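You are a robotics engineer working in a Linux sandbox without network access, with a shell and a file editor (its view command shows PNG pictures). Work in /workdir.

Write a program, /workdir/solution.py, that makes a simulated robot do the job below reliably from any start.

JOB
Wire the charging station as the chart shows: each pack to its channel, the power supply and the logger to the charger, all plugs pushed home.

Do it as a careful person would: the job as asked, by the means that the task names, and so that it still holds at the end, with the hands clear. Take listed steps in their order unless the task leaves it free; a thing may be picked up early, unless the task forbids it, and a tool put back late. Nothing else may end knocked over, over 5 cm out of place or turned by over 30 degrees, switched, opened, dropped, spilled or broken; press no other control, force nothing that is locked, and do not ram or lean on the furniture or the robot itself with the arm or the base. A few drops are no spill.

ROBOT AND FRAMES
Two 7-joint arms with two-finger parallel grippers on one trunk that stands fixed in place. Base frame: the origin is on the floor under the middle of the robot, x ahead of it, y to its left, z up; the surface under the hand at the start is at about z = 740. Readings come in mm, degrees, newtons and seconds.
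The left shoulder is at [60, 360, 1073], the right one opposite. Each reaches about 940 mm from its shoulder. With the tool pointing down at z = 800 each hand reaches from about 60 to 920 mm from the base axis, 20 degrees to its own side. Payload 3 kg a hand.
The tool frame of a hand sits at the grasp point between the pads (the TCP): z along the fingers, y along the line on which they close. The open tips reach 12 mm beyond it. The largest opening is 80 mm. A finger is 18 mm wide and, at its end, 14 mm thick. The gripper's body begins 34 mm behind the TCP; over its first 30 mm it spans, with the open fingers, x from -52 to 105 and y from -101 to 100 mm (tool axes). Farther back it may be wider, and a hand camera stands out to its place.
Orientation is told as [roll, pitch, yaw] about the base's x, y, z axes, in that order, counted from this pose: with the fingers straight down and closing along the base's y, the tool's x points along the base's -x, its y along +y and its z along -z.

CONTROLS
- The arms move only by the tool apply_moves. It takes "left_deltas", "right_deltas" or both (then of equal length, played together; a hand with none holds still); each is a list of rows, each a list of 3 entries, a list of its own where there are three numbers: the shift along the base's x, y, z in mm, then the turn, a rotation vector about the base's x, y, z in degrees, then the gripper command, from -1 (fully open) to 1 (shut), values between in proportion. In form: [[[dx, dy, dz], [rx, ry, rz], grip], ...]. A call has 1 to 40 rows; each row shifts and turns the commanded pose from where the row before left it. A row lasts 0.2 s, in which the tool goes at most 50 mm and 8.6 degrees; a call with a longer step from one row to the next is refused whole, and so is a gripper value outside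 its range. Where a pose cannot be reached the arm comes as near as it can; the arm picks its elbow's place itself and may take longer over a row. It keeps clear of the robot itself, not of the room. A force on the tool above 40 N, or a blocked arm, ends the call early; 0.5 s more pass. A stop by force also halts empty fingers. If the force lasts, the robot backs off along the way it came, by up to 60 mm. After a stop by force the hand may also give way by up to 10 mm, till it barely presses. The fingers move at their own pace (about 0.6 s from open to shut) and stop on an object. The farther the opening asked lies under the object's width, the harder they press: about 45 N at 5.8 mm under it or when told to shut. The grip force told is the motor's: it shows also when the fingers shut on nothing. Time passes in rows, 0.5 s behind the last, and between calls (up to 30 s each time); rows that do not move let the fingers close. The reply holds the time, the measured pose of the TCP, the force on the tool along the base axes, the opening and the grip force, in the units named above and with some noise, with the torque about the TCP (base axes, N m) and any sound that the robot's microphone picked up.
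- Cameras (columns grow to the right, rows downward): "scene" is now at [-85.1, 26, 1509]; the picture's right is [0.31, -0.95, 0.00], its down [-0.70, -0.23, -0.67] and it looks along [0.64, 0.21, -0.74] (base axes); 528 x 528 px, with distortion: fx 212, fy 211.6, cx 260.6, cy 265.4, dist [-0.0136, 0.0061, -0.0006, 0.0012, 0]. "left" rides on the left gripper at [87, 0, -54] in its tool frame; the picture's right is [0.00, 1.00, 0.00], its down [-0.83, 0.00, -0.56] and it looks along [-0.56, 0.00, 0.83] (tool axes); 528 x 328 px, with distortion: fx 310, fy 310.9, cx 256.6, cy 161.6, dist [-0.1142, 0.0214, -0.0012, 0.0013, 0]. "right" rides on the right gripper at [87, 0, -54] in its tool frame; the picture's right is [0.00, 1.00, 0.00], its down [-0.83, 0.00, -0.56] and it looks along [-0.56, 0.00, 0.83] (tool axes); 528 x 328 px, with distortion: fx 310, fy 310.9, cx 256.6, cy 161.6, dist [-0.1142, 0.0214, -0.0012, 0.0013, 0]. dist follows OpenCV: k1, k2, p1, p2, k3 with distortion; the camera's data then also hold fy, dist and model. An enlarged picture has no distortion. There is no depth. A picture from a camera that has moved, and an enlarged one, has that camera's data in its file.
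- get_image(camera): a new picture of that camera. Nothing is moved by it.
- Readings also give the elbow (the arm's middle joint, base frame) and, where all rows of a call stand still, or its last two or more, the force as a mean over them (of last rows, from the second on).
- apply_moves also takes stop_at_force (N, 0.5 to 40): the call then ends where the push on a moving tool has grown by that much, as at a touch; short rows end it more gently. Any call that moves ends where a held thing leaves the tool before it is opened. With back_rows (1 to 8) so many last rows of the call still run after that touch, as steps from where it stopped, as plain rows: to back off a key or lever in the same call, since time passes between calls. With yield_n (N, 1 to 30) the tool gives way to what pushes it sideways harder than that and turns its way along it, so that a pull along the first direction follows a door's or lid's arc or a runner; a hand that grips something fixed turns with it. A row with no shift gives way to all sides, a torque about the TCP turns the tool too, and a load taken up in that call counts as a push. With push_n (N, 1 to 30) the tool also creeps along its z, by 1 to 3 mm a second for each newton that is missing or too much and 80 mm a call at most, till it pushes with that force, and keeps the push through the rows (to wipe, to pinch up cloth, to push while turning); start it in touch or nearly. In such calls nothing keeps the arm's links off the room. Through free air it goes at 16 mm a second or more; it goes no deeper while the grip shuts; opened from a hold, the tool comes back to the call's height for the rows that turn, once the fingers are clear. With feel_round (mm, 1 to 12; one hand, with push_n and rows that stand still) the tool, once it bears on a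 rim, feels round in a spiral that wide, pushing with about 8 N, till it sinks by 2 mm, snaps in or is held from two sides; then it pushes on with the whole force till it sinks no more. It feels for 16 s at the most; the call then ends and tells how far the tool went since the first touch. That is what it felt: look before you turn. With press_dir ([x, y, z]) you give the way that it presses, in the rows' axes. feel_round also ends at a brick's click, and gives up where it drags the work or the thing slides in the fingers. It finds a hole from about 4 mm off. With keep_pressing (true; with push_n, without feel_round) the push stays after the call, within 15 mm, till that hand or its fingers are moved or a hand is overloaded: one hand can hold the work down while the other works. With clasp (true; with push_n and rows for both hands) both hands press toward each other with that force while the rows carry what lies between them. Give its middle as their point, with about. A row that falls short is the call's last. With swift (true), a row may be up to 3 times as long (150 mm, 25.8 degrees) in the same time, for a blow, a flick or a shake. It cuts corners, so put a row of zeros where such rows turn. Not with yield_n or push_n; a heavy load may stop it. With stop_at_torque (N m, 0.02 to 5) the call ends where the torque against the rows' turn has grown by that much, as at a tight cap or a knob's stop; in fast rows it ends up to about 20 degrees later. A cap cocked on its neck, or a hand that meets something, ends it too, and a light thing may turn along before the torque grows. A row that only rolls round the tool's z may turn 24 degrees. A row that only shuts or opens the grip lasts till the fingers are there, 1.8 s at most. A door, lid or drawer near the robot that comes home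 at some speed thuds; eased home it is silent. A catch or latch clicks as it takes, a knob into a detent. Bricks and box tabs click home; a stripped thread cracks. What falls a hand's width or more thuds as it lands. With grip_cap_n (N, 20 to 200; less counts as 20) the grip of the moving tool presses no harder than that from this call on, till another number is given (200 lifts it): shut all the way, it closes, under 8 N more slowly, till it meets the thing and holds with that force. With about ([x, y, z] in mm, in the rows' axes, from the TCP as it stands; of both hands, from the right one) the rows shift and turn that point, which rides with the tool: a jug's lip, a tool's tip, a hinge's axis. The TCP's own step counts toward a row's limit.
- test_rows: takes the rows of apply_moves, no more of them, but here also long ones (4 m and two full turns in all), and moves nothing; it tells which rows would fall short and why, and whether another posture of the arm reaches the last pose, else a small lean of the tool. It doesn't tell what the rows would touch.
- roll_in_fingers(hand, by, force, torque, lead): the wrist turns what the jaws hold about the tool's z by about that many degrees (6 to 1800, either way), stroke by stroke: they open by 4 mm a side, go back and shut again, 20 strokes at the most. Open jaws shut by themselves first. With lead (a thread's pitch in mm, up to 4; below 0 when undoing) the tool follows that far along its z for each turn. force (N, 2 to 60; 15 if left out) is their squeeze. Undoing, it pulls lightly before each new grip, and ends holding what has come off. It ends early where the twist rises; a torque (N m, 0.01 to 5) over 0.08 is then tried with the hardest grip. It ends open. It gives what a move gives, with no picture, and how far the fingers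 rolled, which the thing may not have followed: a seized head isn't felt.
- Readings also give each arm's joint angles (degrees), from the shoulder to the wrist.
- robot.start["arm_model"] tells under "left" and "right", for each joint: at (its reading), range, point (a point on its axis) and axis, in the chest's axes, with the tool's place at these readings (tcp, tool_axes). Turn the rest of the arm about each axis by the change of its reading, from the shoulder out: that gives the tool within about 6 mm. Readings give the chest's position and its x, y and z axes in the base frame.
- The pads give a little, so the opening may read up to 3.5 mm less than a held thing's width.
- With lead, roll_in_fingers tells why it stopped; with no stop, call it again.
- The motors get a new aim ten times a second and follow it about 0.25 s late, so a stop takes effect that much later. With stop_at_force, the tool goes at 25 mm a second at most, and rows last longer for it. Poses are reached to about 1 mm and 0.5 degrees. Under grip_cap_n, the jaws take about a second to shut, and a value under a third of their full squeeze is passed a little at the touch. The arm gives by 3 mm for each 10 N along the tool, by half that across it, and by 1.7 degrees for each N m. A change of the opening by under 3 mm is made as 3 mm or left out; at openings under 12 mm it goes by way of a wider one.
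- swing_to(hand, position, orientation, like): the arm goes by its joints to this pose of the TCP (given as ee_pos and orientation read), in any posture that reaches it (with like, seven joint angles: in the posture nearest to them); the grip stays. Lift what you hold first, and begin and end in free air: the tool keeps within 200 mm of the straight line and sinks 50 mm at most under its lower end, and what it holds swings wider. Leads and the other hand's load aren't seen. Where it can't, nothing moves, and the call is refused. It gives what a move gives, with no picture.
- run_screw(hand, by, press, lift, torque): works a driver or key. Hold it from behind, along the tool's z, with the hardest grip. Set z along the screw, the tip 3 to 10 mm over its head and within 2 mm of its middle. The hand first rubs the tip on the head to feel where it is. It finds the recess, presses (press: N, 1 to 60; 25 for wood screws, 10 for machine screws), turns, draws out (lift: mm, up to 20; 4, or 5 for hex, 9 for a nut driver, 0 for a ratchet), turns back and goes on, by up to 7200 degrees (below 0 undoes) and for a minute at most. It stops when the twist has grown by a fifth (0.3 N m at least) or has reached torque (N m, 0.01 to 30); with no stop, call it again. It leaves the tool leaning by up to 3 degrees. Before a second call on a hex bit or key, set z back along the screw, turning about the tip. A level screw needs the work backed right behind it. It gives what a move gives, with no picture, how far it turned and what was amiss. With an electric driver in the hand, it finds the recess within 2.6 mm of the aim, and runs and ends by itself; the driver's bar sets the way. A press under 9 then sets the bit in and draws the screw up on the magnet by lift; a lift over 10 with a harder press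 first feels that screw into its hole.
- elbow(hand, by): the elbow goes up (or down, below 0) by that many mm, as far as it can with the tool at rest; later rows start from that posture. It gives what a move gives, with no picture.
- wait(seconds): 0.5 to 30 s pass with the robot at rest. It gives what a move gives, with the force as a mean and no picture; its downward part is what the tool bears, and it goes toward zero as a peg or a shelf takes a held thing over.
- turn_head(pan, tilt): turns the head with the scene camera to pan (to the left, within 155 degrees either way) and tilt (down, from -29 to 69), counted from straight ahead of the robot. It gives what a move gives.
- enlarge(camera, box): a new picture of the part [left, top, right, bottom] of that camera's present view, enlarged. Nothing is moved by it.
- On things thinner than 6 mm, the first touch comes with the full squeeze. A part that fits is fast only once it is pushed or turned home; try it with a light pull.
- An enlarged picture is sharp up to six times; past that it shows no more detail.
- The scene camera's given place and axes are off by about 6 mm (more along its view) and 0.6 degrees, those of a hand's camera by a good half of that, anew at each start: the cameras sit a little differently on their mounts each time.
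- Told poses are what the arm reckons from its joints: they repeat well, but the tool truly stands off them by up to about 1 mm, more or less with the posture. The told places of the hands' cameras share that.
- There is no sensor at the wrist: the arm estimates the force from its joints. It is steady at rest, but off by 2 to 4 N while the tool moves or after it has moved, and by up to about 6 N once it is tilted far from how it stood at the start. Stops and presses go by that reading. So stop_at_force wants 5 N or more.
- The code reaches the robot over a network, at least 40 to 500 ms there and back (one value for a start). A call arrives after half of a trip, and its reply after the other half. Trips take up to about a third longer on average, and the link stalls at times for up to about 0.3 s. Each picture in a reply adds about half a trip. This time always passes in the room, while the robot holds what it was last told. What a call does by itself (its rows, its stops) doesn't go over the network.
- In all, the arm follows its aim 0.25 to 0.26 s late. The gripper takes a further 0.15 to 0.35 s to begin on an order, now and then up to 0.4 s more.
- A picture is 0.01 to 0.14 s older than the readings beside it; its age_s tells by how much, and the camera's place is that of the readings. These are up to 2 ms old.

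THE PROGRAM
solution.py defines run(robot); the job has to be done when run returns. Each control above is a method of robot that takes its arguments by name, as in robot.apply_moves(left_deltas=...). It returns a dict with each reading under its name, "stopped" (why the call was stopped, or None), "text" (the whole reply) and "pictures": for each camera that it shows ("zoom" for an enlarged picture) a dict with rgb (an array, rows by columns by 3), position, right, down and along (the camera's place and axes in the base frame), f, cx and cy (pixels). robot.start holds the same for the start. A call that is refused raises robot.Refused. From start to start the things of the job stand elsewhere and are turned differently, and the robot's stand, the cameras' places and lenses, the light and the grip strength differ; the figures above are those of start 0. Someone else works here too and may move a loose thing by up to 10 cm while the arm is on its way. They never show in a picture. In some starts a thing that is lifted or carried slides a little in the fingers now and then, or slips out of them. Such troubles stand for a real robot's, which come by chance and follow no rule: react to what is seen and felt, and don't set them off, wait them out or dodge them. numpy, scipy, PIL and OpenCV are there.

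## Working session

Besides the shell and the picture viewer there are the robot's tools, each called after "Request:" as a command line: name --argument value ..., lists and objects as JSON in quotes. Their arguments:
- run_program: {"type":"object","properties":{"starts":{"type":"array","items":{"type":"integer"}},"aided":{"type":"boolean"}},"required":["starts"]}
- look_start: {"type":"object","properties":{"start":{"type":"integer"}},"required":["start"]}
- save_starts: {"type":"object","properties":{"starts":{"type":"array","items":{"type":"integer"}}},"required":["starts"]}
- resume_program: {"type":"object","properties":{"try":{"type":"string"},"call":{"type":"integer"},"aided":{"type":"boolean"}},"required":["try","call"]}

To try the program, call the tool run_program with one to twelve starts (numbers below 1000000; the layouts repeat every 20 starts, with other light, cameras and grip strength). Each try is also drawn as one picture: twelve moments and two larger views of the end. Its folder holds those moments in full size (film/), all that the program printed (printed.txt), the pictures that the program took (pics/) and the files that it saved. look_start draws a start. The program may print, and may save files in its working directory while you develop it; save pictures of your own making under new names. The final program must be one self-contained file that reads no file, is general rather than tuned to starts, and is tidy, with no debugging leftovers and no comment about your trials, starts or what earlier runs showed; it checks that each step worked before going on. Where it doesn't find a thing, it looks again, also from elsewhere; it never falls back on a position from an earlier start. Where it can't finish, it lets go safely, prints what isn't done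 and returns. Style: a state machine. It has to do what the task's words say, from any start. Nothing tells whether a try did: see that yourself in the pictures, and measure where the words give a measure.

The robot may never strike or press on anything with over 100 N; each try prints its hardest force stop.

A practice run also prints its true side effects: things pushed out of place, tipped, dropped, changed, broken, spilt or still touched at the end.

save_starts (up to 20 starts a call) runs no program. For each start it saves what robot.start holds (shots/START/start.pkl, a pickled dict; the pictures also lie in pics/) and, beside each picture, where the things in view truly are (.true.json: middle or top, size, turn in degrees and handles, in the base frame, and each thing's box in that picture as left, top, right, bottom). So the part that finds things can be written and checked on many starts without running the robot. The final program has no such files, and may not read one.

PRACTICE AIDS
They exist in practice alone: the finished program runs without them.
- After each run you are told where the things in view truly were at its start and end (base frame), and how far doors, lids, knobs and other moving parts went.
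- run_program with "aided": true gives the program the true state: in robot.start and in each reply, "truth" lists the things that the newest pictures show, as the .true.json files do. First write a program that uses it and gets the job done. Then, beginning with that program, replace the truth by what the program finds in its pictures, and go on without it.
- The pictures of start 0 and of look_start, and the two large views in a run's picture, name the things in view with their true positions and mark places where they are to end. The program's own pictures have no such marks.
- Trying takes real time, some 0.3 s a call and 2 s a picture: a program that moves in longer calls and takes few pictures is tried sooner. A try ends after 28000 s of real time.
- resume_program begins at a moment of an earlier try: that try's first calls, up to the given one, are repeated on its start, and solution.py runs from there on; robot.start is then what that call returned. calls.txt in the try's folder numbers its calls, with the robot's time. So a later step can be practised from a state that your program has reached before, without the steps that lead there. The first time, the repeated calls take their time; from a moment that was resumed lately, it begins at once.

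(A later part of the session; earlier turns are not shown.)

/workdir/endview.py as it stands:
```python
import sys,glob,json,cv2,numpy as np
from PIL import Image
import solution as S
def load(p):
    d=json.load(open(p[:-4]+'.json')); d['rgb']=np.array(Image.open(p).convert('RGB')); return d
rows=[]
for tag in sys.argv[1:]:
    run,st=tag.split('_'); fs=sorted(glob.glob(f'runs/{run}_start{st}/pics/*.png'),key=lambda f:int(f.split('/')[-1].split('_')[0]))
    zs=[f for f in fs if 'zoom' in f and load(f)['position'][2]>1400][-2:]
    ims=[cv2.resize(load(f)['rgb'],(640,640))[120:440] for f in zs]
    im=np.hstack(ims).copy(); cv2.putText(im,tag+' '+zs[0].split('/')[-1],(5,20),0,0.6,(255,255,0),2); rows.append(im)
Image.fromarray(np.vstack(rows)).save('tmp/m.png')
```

```bash
cd /workdir && python3 endview.py 042_173 042_174 042_175 042_176 && cp tmp/m.png tmp/m1.png && python3 endview.py 042_177 042_179 042_201 042_229 && cp tmp/m.png tmp/m2.png && python3 endview.py 042_247 && python3 - <<'E'
import cv2,numpy as np
a,b,c=[cv2.imread(f'/workdir/tmp/{n}.png') for n in ('m1','m2','m')]
m=np.hstack([np.vstack([a,c]),np.vstack([b,c*0])]); cv2.imwrite('/workdir/tmp/m3.png',cv2.resize(m,None,fx=.75,fy=.75,interpolation=cv2.INTER_AREA))
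E
```

```text
(no output)
```

View /workdir/tmp/m3.png

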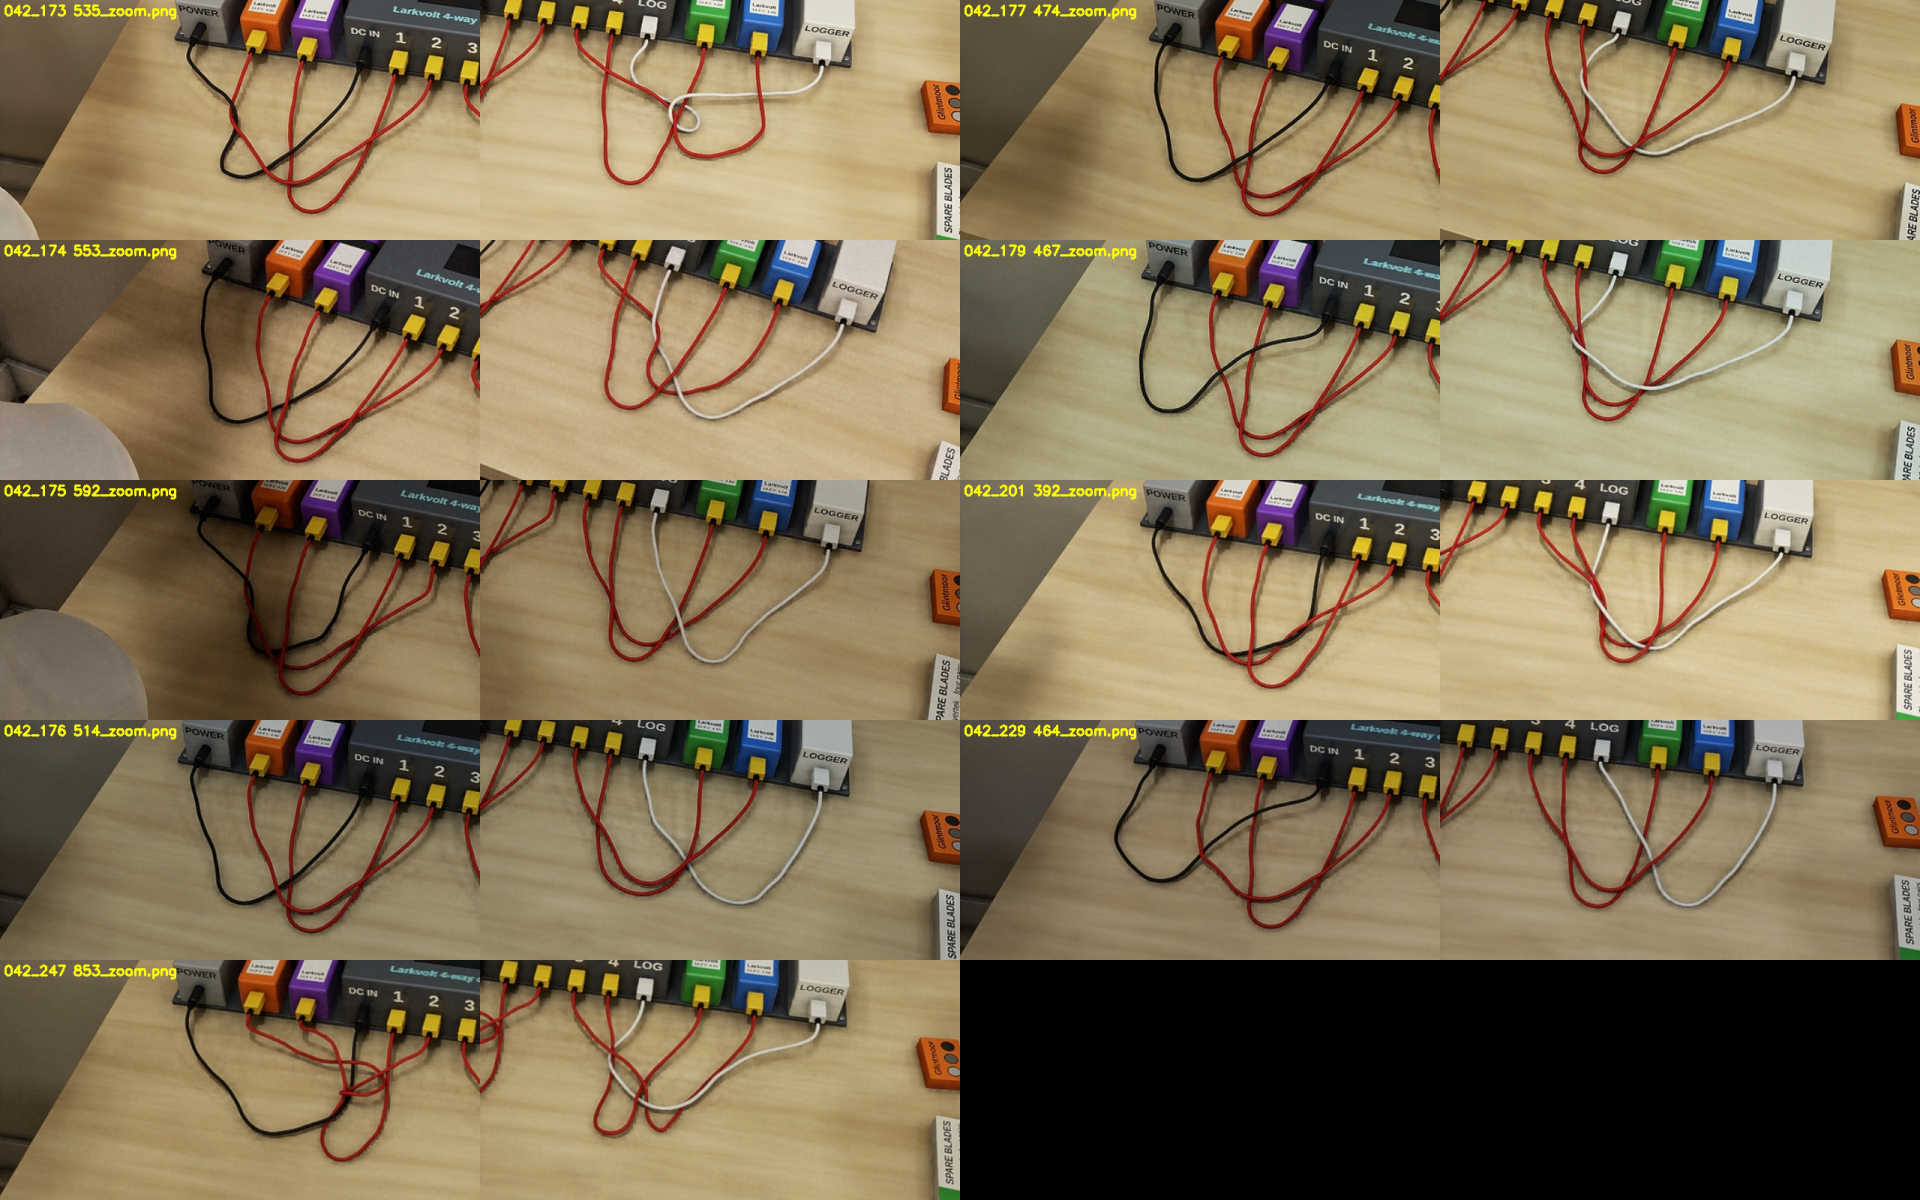

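Request:
run_program --starts '[218,267,249,221,195,194,193,196,197,199]'

```text
start 218: the program ran to its end; ended at 874 s after 456 calls; force stops 0; side effects: none; picture: runs/047_start218/film.png
truly, at the start (base frame, mm): black power lead middle [513.0, 169.0, 744.0]; black power plug middle [627.0, 202.0, 747.0], turned 108.0 degrees; black power plug middle [633.0, 168.0, 746.0], turned 85.0 degrees; red charging lead middle [398.0, 379.0, 742.0]; yellow charging plug middle [521.0, 383.0, 746.0], turned -99.0 degrees; yellow charging plug middle [513.0, 336.0, 746.0], turned -99.0 degrees; red charging lead middle [524.0, 274.0, 743.0]; yellow charging plug middle [628.0, 339.0, 746.0], turned -69.0 degrees; yellow charging plug middle [645.0, 295.0, 746.0], turned -69.0 degrees; red charging lead middle [483.0, -94.0, 745.0]; yellow charging plug middle [566.0, -5.0, 746.0], turned -56.0 degrees; yellow charging plug middle [598.0, -45.0, 746.0], turned -59.0 degrees; red charging lead middle [511.0, -139.0, 744.0]; yellow charging plug middle [630.0, -170.0, 746.0], turned -117.0 degrees; yellow charging plug middle [609.0, -213.0, 746.0], turned -117.0 degrees; white data lead middle [540.0, 107.0, 744.0]
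truly, at the end (base frame, mm): black power lead middle [662.0, 312.0, 809.0]; black power plug middle [692.0, 225.0, 772.0], turned 92.0 degrees; red charging lead middle [574.0, 246.0, 755.0]; yellow charging plug middle [691.0, 290.0, 772.0], turned -90.0 degrees; yellow charging plug middle [691.0, 185.0, 772.0], turned -90.0 degrees; red charging lead middle [582.0, 247.0, 757.0]; yellow charging plug middle [691.0, 145.0, 772.0], turned -90.0 degrees; red charging lead middle [577.0, -5.0, 756.0]; yellow charging plug middle [691.0, 66.0, 772.0], turned -90.0 degrees; yellow charging plug middle [691.0, -40.0, 772.0], turned -90.0 degrees; red charging lead middle [582.0, 3.0, 759.0]; yellow charging plug middle [691.0, 105.0, 772.0], turned -90.0 degrees; yellow charging plug middle [691.0, -100.0, 772.0], turned -90.0 degrees; white data lead middle [586.0, -52.0, 754.0]; white data plug middle [692.0, 25.0, 772.0], turned -90.0 degrees; white data plug middle [692.0, -170.0, 772.0], turned -90.0 degrees
The chart gives channels 1 to 4 to: purple, orange, blue, green
All twelve plugs are home.

start 267: the program ran to its end; ended at 1327 s after 661 calls; force stops 0; side effects: none; picture: runs/047_start267/film.png
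truly, at the start (base frame, mm): black power lead middle [503.0, 149.0, 743.0]; black power plug middle [623.0, 175.0, 746.0], turned -89.0 degrees; black power plug middle [624.0, 127.0, 746.0], turned -89.0 degrees; red charging lead middle [498.0, 364.0, 743.0]; yellow charging plug middle [615.0, 405.0, 746.0], turned -85.0 degrees; yellow charging plug middle [619.0, 355.0, 746.0], turned -84.0 degrees; red charging lead middle [560.0, 325.0, 744.0]; yellow charging plug middle [677.0, 285.0, 746.0], turned -121.0 degrees; yellow charging plug middle [652.0, 244.0, 746.0], turned -121.0 degrees; red charging lead middle [452.0, -19.0, 743.0]; yellow charging plug middle [575.0, -15.0, 746.0], turned -100.0 degrees; yellow charging plug middle [567.0, -62.0, 746.0], turned -100.0 degrees; red charging lead middle [516.0, -147.0, 743.0]; yellow charging plug middle [631.0, -102.0, 746.0], turned -80.0 degrees; yellow charging plug middle [639.0, -149.0, 746.0], turned -80.0 degrees; white data lead middle [567.0, 9.0, 743.0]
truly, at the end (base frame, mm): black power lead middle [590.0, 297.0, 756.0]; black power plug middle [692.0, 225.0, 772.0], turned -90.0 degrees; red charging lead middle [586.0, 262.0, 757.0]; yellow charging plug middle [691.0, 350.0, 772.0], turned -90.0 degrees; yellow charging plug middle [691.0, 145.0, 772.0], turned -90.0 degrees; red charging lead middle [587.0, 222.0, 760.0]; yellow charging plug middle [691.0, 290.0, 772.0], turned -90.0 degrees; yellow charging plug middle [691.0, 185.0, 772.0], turned -90.0 degrees; red charging lead middle [578.0, 18.0, 755.0]; yellow charging plug middle [691.0, 65.0, 772.0], turned -90.0 degrees; yellow charging plug middle [691.0, -40.0, 772.0], turned -90.0 degrees; red charging lead middle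 [589.0, -11.0, 757.0]; yellow charging plug middle [691.0, 105.0, 772.0], turned -90.0 degrees; yellow charging plug middle [691.0, -100.0, 772.0], turned -90.0 degrees; white data lead middle [598.0, -41.0, 759.0]; white data plug middle [692.0, 25.0, 772.0], turned -90.0 degrees
The chart gives channels 1 to 4 to: purple, orange, blue, green
TAKE: something is in the way of the yellow plug
PINCH: the fingers did not get a clean hold of the yellow lead
GAUGE: stopped in row 5 (right hand): the held thing left the tool; the commanded pose is now the measured one
All twelve plugs are home.

start 249: the program ran to its end; ended at 2153 s after 968 calls; force stops 3, the hardest at 40 N; side effects: none; picture: runs/047_start249/film.png
truly, at the start (base frame, mm): black power lead middle [569.0, 155.0, 744.0]; black power plug middle [651.0, 134.0, 746.0], turned -69.0 degrees; black power plug middle [668.0, 89.0, 746.0], turned -70.0 degrees; red charging lead middle [528.0, 427.0, 743.0]; yellow charging plug middle [649.0, 410.0, 746.0], turned -110.0 degrees; yellow charging plug middle [633.0, 364.0, 746.0], turned -110.0 degrees; red charging lead middle [443.0, 212.0, 743.0]; yellow charging plug middle [564.0, 228.0, 746.0], turned -89.0 degrees; yellow charging plug middle [561.0, 179.0, 746.0], turned -93.0 degrees; red charging lead middle [534.0, 10.0, 743.0]; yellow charging plug middle [656.0, -4.0, 746.0], turned -108.0 degrees; yellow charging plug middle [641.0, -50.0, 746.0], turned -108.0 degrees; red charging lead middle [538.0, -143.0, 743.0]; yellow charging plug middle [652.0, -97.0, 746.0], turned -79.0 degrees; yellow charging plug middle [661.0, -144.0, 746.0], turned -79.0 degrees; white data lead middle [460.0, 111.0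, 743.0]
truly, at the end (base frame, mm): black power lead middle [617.0, 335.0, 757.0]; black power plug middle [692.0, 225.0, 772.0], turned 90.0 degrees; red charging lead middle [592.0, 264.0, 752.0]; yellow charging plug middle [691.0, 145.0, 772.0], turned -90.0 degrees; red charging lead middle [595.0, 282.0, 753.0]; yellow charging plug middle [691.0, 290.0, 772.0], turned -90.0 degrees; yellow charging plug middle [691.0, 185.0, 772.0], turned -90.0 degrees; red charging lead middle [573.0, 11.0, 755.0]; yellow charging plug middle [691.0, 65.0, 772.0], turned -90.0 degrees; yellow charging plug middle [691.0, -40.0, 772.0], turned -90.0 degrees; red charging lead middle [582.0, -1.0, 758.0]; yellow charging plug middle [691.0, 105.0, 772.0], turned -90.0 degrees; yellow charging plug middle [691.0, -100.0, 772.0], turned -90.0 degrees; white data lead middle [581.0, -73.0, 757.0]; white data plug middle [691.0, 25.0, 772.0], turned -90.0 degrees; white data plug middle [692.0, -170.0, 772.0], turned -90.0 degrees
The chart gives channels 1 to 4 to: purple, orange, blue, green
APPROACH: the cord of the black plug is not where it was
PINCH: the fingers did not get a clean hold of the black lead
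APPROACH: the cord of the black plug is not where it was
APPROACH: the cord of the black plug is not where it was
PINCH: something is in the way of the black plug
PINCH: something is in the way of the black plug
PRESS: a black plug has come out
APPROACH: the cord of the black plug is not where it was
APPROACH: the cord of the black plug is not where it was
APPROACH: the cord of the black plug is not where it was
APPROACH: the cord of the black plug is not where it was
APPROACH: the cord of the black plug is not where it was
APPROACH: the cord of the black plug is not where it was
APPROACH: the cord of the yellow plug is not where it was
TAKE: something is in the way of the yellow plug
PINCH: the fingers did not get a clean hold of the black lead
PINCH: the fingers did not get a clean hold of the black lead
TAKE: the fingers did not get a clean hold of the yellow lead
All twelve plugs are home.

start 221: the program ran to its end; ended at 701 s after 351 calls; force stops 1, the hardest at 40 N; side effects: none; picture: runs/047_start221/film.png
truly, at the start (base frame, mm): black power lead middle [603.0, 318.0, 745.0]; black power plug middle [722.0, 285.0, 746.0], turned -116.0 degrees; black power plug middle [699.0, 241.0, 746.0], turned -118.0 degrees; red charging lead middle [543.0, 491.0, 743.0]; yellow charging plug middle [666.0, 484.0, 746.0], turned -104.0 degrees; yellow charging plug middle [654.0, 438.0, 746.0], turned -104.0 degrees; red charging lead middle [643.0, 313.0, 743.0]; yellow charging plug middle [749.0, 375.0, 746.0], turned -71.0 degrees; yellow charging plug middle [764.0, 329.0, 746.0], turned -70.0 degrees; red charging lead middle [584.0, 32.0, 743.0]; yellow charging plug middle [706.0, 28.0, 746.0], turned -103.0 degrees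; yellow charging plug middle [696.0, -19.0, 746.0], turned -103.0 degrees; red charging lead middle [615.0, -128.0, 743.0]; yellow charging plug middle [731.0, -90.0, 746.0], turned -83.0 degrees; yellow charging plug middle [737.0, -138.0, 746.0], turned -83.0 degrees; white data lead middle [657.0, 143.0, 743.0]
truly, at the end (base frame, mm): black power lead middle [706.0, 371.0, 757.0]; black power plug middle [792.0, 275.0, 772.0], turned -90.0 degrees; red charging lead middle [673.0, 285.0, 756.0]; yellow charging plug middle [791.0, 235.0, 772.0], turned -90.0 degrees; red charging lead middle [684.0, 302.0, 752.0]; yellow charging plug middle [791.0, 195.0, 771.0], turned -90.0 degrees; red charging lead middle [686.0, 40.0, 758.0]; yellow charging plug middle [791.0, 155.0, 772.0], turned -90.0 degrees; yellow charging plug middle [791.0, -50.0, 772.0], turned -90.0 degrees; red charging lead middle [676.0, 44.0, 757.0]; yellow charging plug middle [791.0, 115.0, 772.0], turned -90.0 degrees; yellow charging plug middle [791.0, 10.0, 772.0], turned -90.0 degrees; white data lead middle [685.0, -1.0, 754.0]; white data plug middle [791.0, 75.0, 772.0], turned -90.0 degrees; white data plug middle [791.0, -120.0, 771.0], turned -90.0 degrees; teal mailer left front ear middle [537.0, -431.0, 741.0], turned to -0.0 degrees (shut 90.0, open 0.0)
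truly, parts that move: teal mailer left front ear turns from 90 (shut) to 0 (open) degrees: -0 at the start, -0 to -0 on the way, -0 at the end; teal mailer front wall turns from 90 (shut) to 0 (open) degrees: 0 at the start, 0 to 0 on the way, 0 at the end; teal mailer left outer wall turns from 90 (shut) to 0 (open) degrees: -0 at the start, -0 to -0 on the way, -0 at the end
The chart gives channels 1 to 4 to: purple, orange, blue, green
TAKE: the fingers did not get a clean hold of the yellow lead
All twelve plugs are home.

start 195: the program ran to its end; ended at 802 s after 396 calls; force stops 1, the hardest at 40 N; side effects: none; picture: runs/047_start195/film.png
truly, at the start (base frame, mm): black power lead middle [420.0, 333.0, 743.0]; black power plug middle [541.0, 307.0, 746.0], turned -113.0 degrees; black power plug middle [521.0, 262.0, 746.0], turned -111.0 degrees; red charging lead middle [398.0, 471.0, 743.0]; yellow charging plug middle [505.0, 532.0, 746.0], turned -71.0 degrees; yellow charging plug middle [520.0, 487.0, 746.0], turned -71.0 degrees; red charging lead middle [376.0, 314.0, 745.0]; yellow charging plug middle [474.0, 392.0, 746.0], turned -58.0 degrees; yellow charging plug middle [490.0, 352.0, 746.0], turned -58.0 degrees; red charging lead middle [368.0, 99.0, 743.0]; yellow charging plug middle [490.0, 84.0, 746.0], turned -109.0 degrees; yellow charging plug middle [475.0, 38.0, 746.0], turned -109.0 degrees; red charging lead middle [434.0, -111.0, 743.0]; yellow charging plug middle [535.0, -41.0, 746.0], turned -66.0 degrees; yellow charging plug middle [554.0, -85.0, 746.0], turned -66.0 degrees; white data lead middle [378.0, 173.0, 743.0]
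truly, at the end (base frame, mm): black power lead middle [492.0, 404.0, 759.0]; black power plug middle [592.0, 325.0, 771.0], turned -91.0 degrees; red charging lead middle [473.0, 336.0, 756.0]; yellow charging plug middle [591.0, 390.0, 772.0], turned -90.0 degrees; yellow charging plug middle [591.0, 285.0, 772.0], turned -90.0 degrees; red charging lead middle [484.0, 355.0, 756.0]; yellow charging plug middle [591.0, 450.0, 772.0], turned -90.0 degrees; yellow charging plug middle [591.0, 245.0, 771.0], turned -90.0 degrees; red charging lead middle [482.0, 103.0, 755.0]; yellow charging plug middle [591.0, 205.0, 772.0], turned -90.0 degrees; yellow charging plug middle [591.0, 0.0, 772.0], turned -90.0 degrees; red charging lead middle [473.0, 108.0, 756.0]; yellow charging plug middle [591.0, 165.0, 772.0], turned -90.0 degrees; yellow charging plug middle [591.0, 60.0, 772.0], turned -90.0 degrees; white data lead middle [484.0, 32.0, 756.0]; white data plug middle [592.0, 125.0, 772.0], turned -90.0 degrees
The chart gives channels 1 to 4 to: purple, orange, blue, green
TAKE: something is in the way of the yellow plug
LAY_DOWN: the yellow plug slipped out
All twelve plugs are home.

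start 194: the program ran to its end; ended at 735 s after 344 calls; force stops 0; side effects: none; picture: runs/047_start194/film.png
truly, at the start (base frame, mm): black power lead middle [477.0, 322.0, 743.0]; black power plug middle [600.0, 319.0, 746.0], turned -103.0 degrees; black power plug middle [590.0, 272.0, 746.0], turned -103.0 degrees; red charging lead middle [493.0, 601.0, 743.0]; yellow charging plug middle [612.0, 570.0, 746.0], turned -116.0 degrees; yellow charging plug middle [591.0, 526.0, 746.0], turned -116.0 degrees; red charging lead middle [491.0, 440.0, 743.0]; yellow charging plug middle [613.0, 455.0, 746.0], turned -94.0 degrees; yellow charging plug middle [609.0, 408.0, 746.0], turned -94.0 degrees; red charging lead middle [476.0, 75.0, 744.0]; yellow charging plug middle [597.0, 76.0, 746.0], turned -103.0 degrees; yellow charging plug middle [591.0, 28.0, 746.0], turned -103.0 degrees; red charging lead middle [382.0, -72.0, 743.0]; yellow charging plug middle [497.0, -30.0, 746.0], turned -81.0 degrees; yellow charging plug middle [505.0, -77.0, 746.0], turned -81.0 degrees; white data lead middle [442.0, 100.0, 743.0]
truly, at the end (base frame, mm): black power lead middle [535.0, 402.0, 756.0]; black power plug middle [642.0, 520.0, 772.0], turned -90.0 degrees; black power plug middle [642.0, 325.0, 772.0], turned -90.0 degrees; red charging lead middle [523.0, 335.0, 758.0]; yellow charging plug middle [641.0, 390.0, 772.0], turned -90.0 degrees; yellow charging plug middle [641.0, 285.0, 772.0], turned -90.0 degrees; red charging lead middle [535.0, 360.0, 756.0]; yellow charging plug middle [641.0, 450.0, 772.0], turned -90.0 degrees; yellow charging plug middle [641.0, 245.0, 772.0], turned -90.0 degrees; red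 charging lead middle [543.0, 87.0, 756.0]; yellow charging plug middle [641.0, 205.0, 772.0], turned -90.0 degrees; yellow charging plug middle [641.0, 0.0, 772.0], turned -90.0 degrees; red charging lead middle [523.0, 114.0, 756.0]; yellow charging plug middle [641.0, 165.0, 772.0], turned -90.0 degrees; yellow charging plug middle [641.0, 60.0, 772.0], turned -90.0 degrees; white data lead middle [532.0, 34.0, 755.0]
The chart gives channels 1 to 4 to: purple, orange, blue, green
All twelve plugs are home.

start 193: the program ran to its end; ended at 989 s after 499 calls; force stops 0; side effects: none; picture: runs/047_start193/film.png
truly, at the start (base frame, mm): black power lead middle [458.0, 194.0, 743.0]; black power plug middle [578.0, 226.0, 746.0], turned -86.0 degrees; black power plug middle [581.0, 178.0, 746.0], turned -86.0 degrees; red charging lead middle [405.0, 368.0, 743.0]; yellow charging plug middle [526.0, 394.0, 746.0], turned -89.0 degrees; yellow charging plug middle [526.0, 346.0, 746.0], turned -89.0 degrees; red charging lead middle [468.0, 310.0, 743.0]; yellow charging plug middle [587.0, 337.0, 746.0], turned -89.0 degrees; yellow charging plug middle [589.0, 289.0, 746.0], turned -89.0 degrees; red charging lead middle [413.0, -12.0, 743.0]; yellow charging plug middle [536.0, -24.0, 746.0], turned -107.0 degrees; yellow charging plug middle [522.0, -70.0, 746.0], turned -107.0 degrees; red charging lead middle [471.0, -135.0, 743.0]; yellow charging plug middle [588.0, -98.0, 746.0], turned -84.0 degrees; yellow charging plug middle [593.0, -146.0, 746.0], turned -84.0 degrees; white data lead middle [494.0, 14.0, 743.0]
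truly, at the end (base frame, mm): black power lead middle [548.0, 322.0, 760.0]; black power plug middle [642.0, 225.0, 772.0], turned -89.0 degrees; red charging lead middle [532.0, 253.0, 760.0]; yellow charging plug middle [641.0, 350.0, 772.0], turned -90.0 degrees; yellow charging plug middle [641.0, 145.0, 772.0], turned -90.0 degrees; red charging lead middle [524.0, 239.0, 754.0]; yellow charging plug middle [641.0, 290.0, 772.0], turned -90.0 degrees; yellow charging plug middle [641.0, 185.0, 772.0], turned -90.0 degrees; red charging lead middle [523.0, 16.0, 756.0]; yellow charging plug middle [641.0, 65.0, 772.0], turned -90.0 degrees; yellow charging plug middle [641.0, -40.0, 772.0], turned -90.0 degrees; red charging lead middle [534.0, -5.0, 759.0]; yellow charging plug middle [641.0, 105.0, 772.0], turned -90.0 degrees; yellow charging plug middle [641.0, -100.0, 772.0], turned -90.0 degrees; white data lead middle [555.0, -65.0, 757.0]; white data plug middle [641.0, -170.0, 772.0], turned -90.0 degrees
The chart gives channels 1 to 4 to: purple, orange, blue, green
TAKE: something is in the way of the yellow plug
All twelve plugs are home.

start 196: the program ran to its end; ended at 982 s after 496 calls; force stops 0; side effects: none; picture: runs/047_start196/film.png
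truly, at the start (base frame, mm): black power lead middle [519.0, 167.0, 743.0]; black power plug middle [643.0, 170.0, 746.0], turned -100.0 degrees; black power plug middle [634.0, 123.0, 746.0], turned -100.0 degrees; red charging lead middle [575.0, 482.0, 743.0]; yellow charging plug middle [698.0, 480.0, 746.0], turned -102.0 degrees; yellow charging plug middle [688.0, 433.0, 746.0], turned -102.0 degrees; red charging lead middle [610.0, 262.0, 743.0]; yellow charging plug middle [728.0, 298.0, 746.0], turned -84.0 degrees; yellow charging plug middle [732.0, 250.0, 746.0], turned -84.0 degrees; red charging lead middle [614.0, -109.0, 746.0]; yellow charging plug middle [706.0, -29.0, 746.0], turned -63.0 degrees; yellow charging plug middle [728.0, -72.0, 746.0], turned -63.0 degrees; red charging lead middle [512.0, -86.0, 743.0]; yellow charging plug middle [635.0, -82.0, 746.0], turned -100.0 degrees; yellow charging plug middle [627.0, -130.0, 746.0], turned -100.0 degrees; white data lead middle [611.0, 84.0, 743.0]
truly, at the end (base frame, mm): black power lead middle [630.0, 322.0, 758.0]; black power plug middle [742.0, 225.0, 772.0], turned -90.0 degrees; red charging lead middle [632.0, 248.0, 758.0]; yellow charging plug middle [741.0, 350.0, 772.0], turned -90.0 degrees; yellow charging plug middle [741.0, 145.0, 772.0], turned -90.0 degrees; red charging lead middle [624.0, 243.0, 754.0]; yellow charging plug middle [741.0, 290.0, 772.0], turned -90.0 degrees; yellow charging plug middle [741.0, 185.0, 772.0], turned -90.0 degrees; red charging lead middle [624.0, 7.0, 756.0]; yellow charging plug middle [741.0, 65.0, 772.0], turned -90.0 degrees; yellow charging plug middle [741.0, -40.0, 772.0], turned -90.0 degrees; red charging lead middle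 [631.0, 0.0, 760.0]; yellow charging plug middle [741.0, 105.0, 772.0], turned -90.0 degrees; yellow charging plug middle [741.0, -100.0, 772.0], turned -90.0 degrees; white data lead middle [631.0, -78.0, 755.0]; white data plug middle [741.0, 25.0, 772.0], turned -90.0 degrees
The chart gives channels 1 to 4 to: purple, orange, blue, green
All twelve plugs are home.

start 197: the program ran to its end; ended at 681 s after 351 calls; force stops 0; side effects: none; picture: runs/047_start197/film.png
truly, at the start (base frame, mm): black power lead middle [530.0, 179.0, 743.0]; black power plug middle [653.0, 169.0, 746.0], turned -105.0 degrees; black power plug middle [640.0, 123.0, 746.0], turned -105.0 degrees; red charging lead middle [498.0, 494.0, 743.0]; yellow charging plug middle [616.0, 459.0, 746.0], turned -118.0 degrees; yellow charging plug middle [593.0, 417.0, 746.0], turned -118.0 degrees; red charging lead middle [553.0, 305.0, 743.0]; yellow charging plug middle [670.0, 343.0, 746.0], turned -83.0 degrees; yellow charging plug middle [676.0, 295.0, 746.0], turned -83.0 degrees; red charging lead middle [595.0, 26.0, 743.0]; yellow charging plug middle [718.0, 31.0, 746.0], turned -99.0 degrees; yellow charging plug middle [711.0, -17.0, 746.0], turned -99.0 degrees; red charging lead middle [493.0, -26.0, 743.0]; yellow charging plug middle [615.0, -43.0, 746.0], turned -109.0 degrees; yellow charging plug middle [599.0, -88.0, 746.0], turned -109.0 degrees; white data lead middle [581.0, 104.0, 744.0]
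truly, at the end (base frame, mm): black power lead middle [630.0, 373.0, 756.0]; black power plug middle [742.0, 275.0, 772.0], turned -90.0 degrees; red charging lead middle [623.0, 286.0, 756.0]; yellow charging plug middle [741.0, 235.0, 772.0], turned -90.0 degrees; red charging lead middle [632.0, 298.0, 755.0]; yellow charging plug middle [741.0, 400.0, 772.0], turned -90.0 degrees; yellow charging plug middle [741.0, 195.0, 772.0], turned -90.0 degrees; red charging lead middle [624.0, 57.0, 754.0]; yellow charging plug middle [741.0, 115.0, 772.0], turned -90.0 degrees; yellow charging plug middle [741.0, 10.0, 772.0], turned -90.0 degrees; red charging lead middle [632.0, 51.0, 758.0]; yellow charging plug middle [741.0, 155.0, 772.0], turned -90.0 degrees; yellow charging plug middle [741.0, -50.0, 772.0], turned -90.0 degrees; white data lead middle [640.0, 3.0, 758.0]; white data plug middle [741.0, 75.0, 772.0], turned -90.0 degrees; white data plug middle [742.0, -120.0, 772.0], turned -90.0 degrees
The chart gives channels 1 to 4 to: purple, orange, blue, green
All twelve plugs are home.

start 199: the program ran to its end; ended at 753 s after 358 calls; force stops 0; side effects: none; picture: runs/047_start199/film.png
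truly, at the start (base frame, mm): black power lead middle [559.0, 89.0, 743.0]; black power plug middle [656.0, 116.0, 746.0], turned -55.0 degrees; black power plug middle [684.0, 77.0, 746.0], turned -55.0 degrees; red charging lead middle [471.0, 431.0, 743.0]; yellow charging plug middle [593.0, 421.0, 746.0], turned -106.0 degrees; yellow charging plug middle [580.0, 375.0, 746.0], turned -106.0 degrees; red charging lead middle [442.0, 277.0, 743.0]; yellow charging plug middle [560.0, 312.0, 746.0], turned -85.0 degrees; yellow charging plug middle [565.0, 264.0, 746.0], turned -85.0 degrees; red charging lead middle [461.0, -34.0, 744.0]; yellow charging plug middle [584.0, -38.0, 746.0], turned -103.0 degrees; yellow charging plug middle [572.0, -86.0, 746.0], turned -102.0 degrees; red charging lead middle [535.0, -95.0, 743.0]; yellow charging plug middle [655.0, -68.0, 746.0], turned -89.0 degrees; yellow charging plug middle [656.0, -116.0, 746.0], turned -89.0 degrees; white data lead middle [466.0, 51.0, 743.0]
truly, at the end (base frame, mm): black power lead middle [588.0, 340.0, 757.0]; black power plug middle [691.0, 420.0, 772.0], turned -90.0 degrees; black power plug middle [692.0, 225.0, 772.0], turned -90.0 degrees; red charging lead middle [573.0, 240.0, 756.0]; yellow charging plug middle [691.0, 290.0, 772.0], turned -90.0 degrees; yellow charging plug middle [691.0, 185.0, 772.0], turned -90.0 degrees; red charging lead middle [582.0, 250.0, 755.0]; yellow charging plug middle [691.0, 350.0, 772.0], turned -90.0 degrees; yellow charging plug middle [691.0, 145.0, 772.0], turned -90.0 degrees; red charging lead middle [576.0, 0.0, 757.0]; yellow charging plug middle [691.0, 65.0, 772.0], turned -90.0 degrees; yellow charging plug middle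 [691.0, -39.0, 772.0], turned -90.0 degrees; red charging lead middle [584.0, -5.0, 756.0]; yellow charging plug middle [691.0, 105.0, 772.0], turned -90.0 degrees; yellow charging plug middle [691.0, -100.0, 772.0], turned -90.0 degrees; white data lead middle [590.0, -46.0, 758.0]
The chart gives channels 1 to 4 to: purple, orange, blue, green
All twelve plugs are home.
```

```bash
cd /workdir && cp solution.py old/sol_047_final.py && python3 endview.py 047_218 047_267 047_249 047_221 && cp tmp/m.png tmp/m1.png && python3 endview.py 047_195 047_194 047_193 && cp tmp/m.png tmp/m2.png && python3 endview.py 047_196 047_197 047_199 && python3 - <<'E'
import cv2,numpy as np
a,b=[cv2.imread(f'/workdir/tmp/{n}.png') for n in ('m2','m')]
cv2.imwrite('/workdir/tmp/m3.png',cv2.resize(np.hstack([a,b]),None,fx=.78,fy=.78,interpolation=cv2.INTER_AREA))
E
```

```text
(no output)
```

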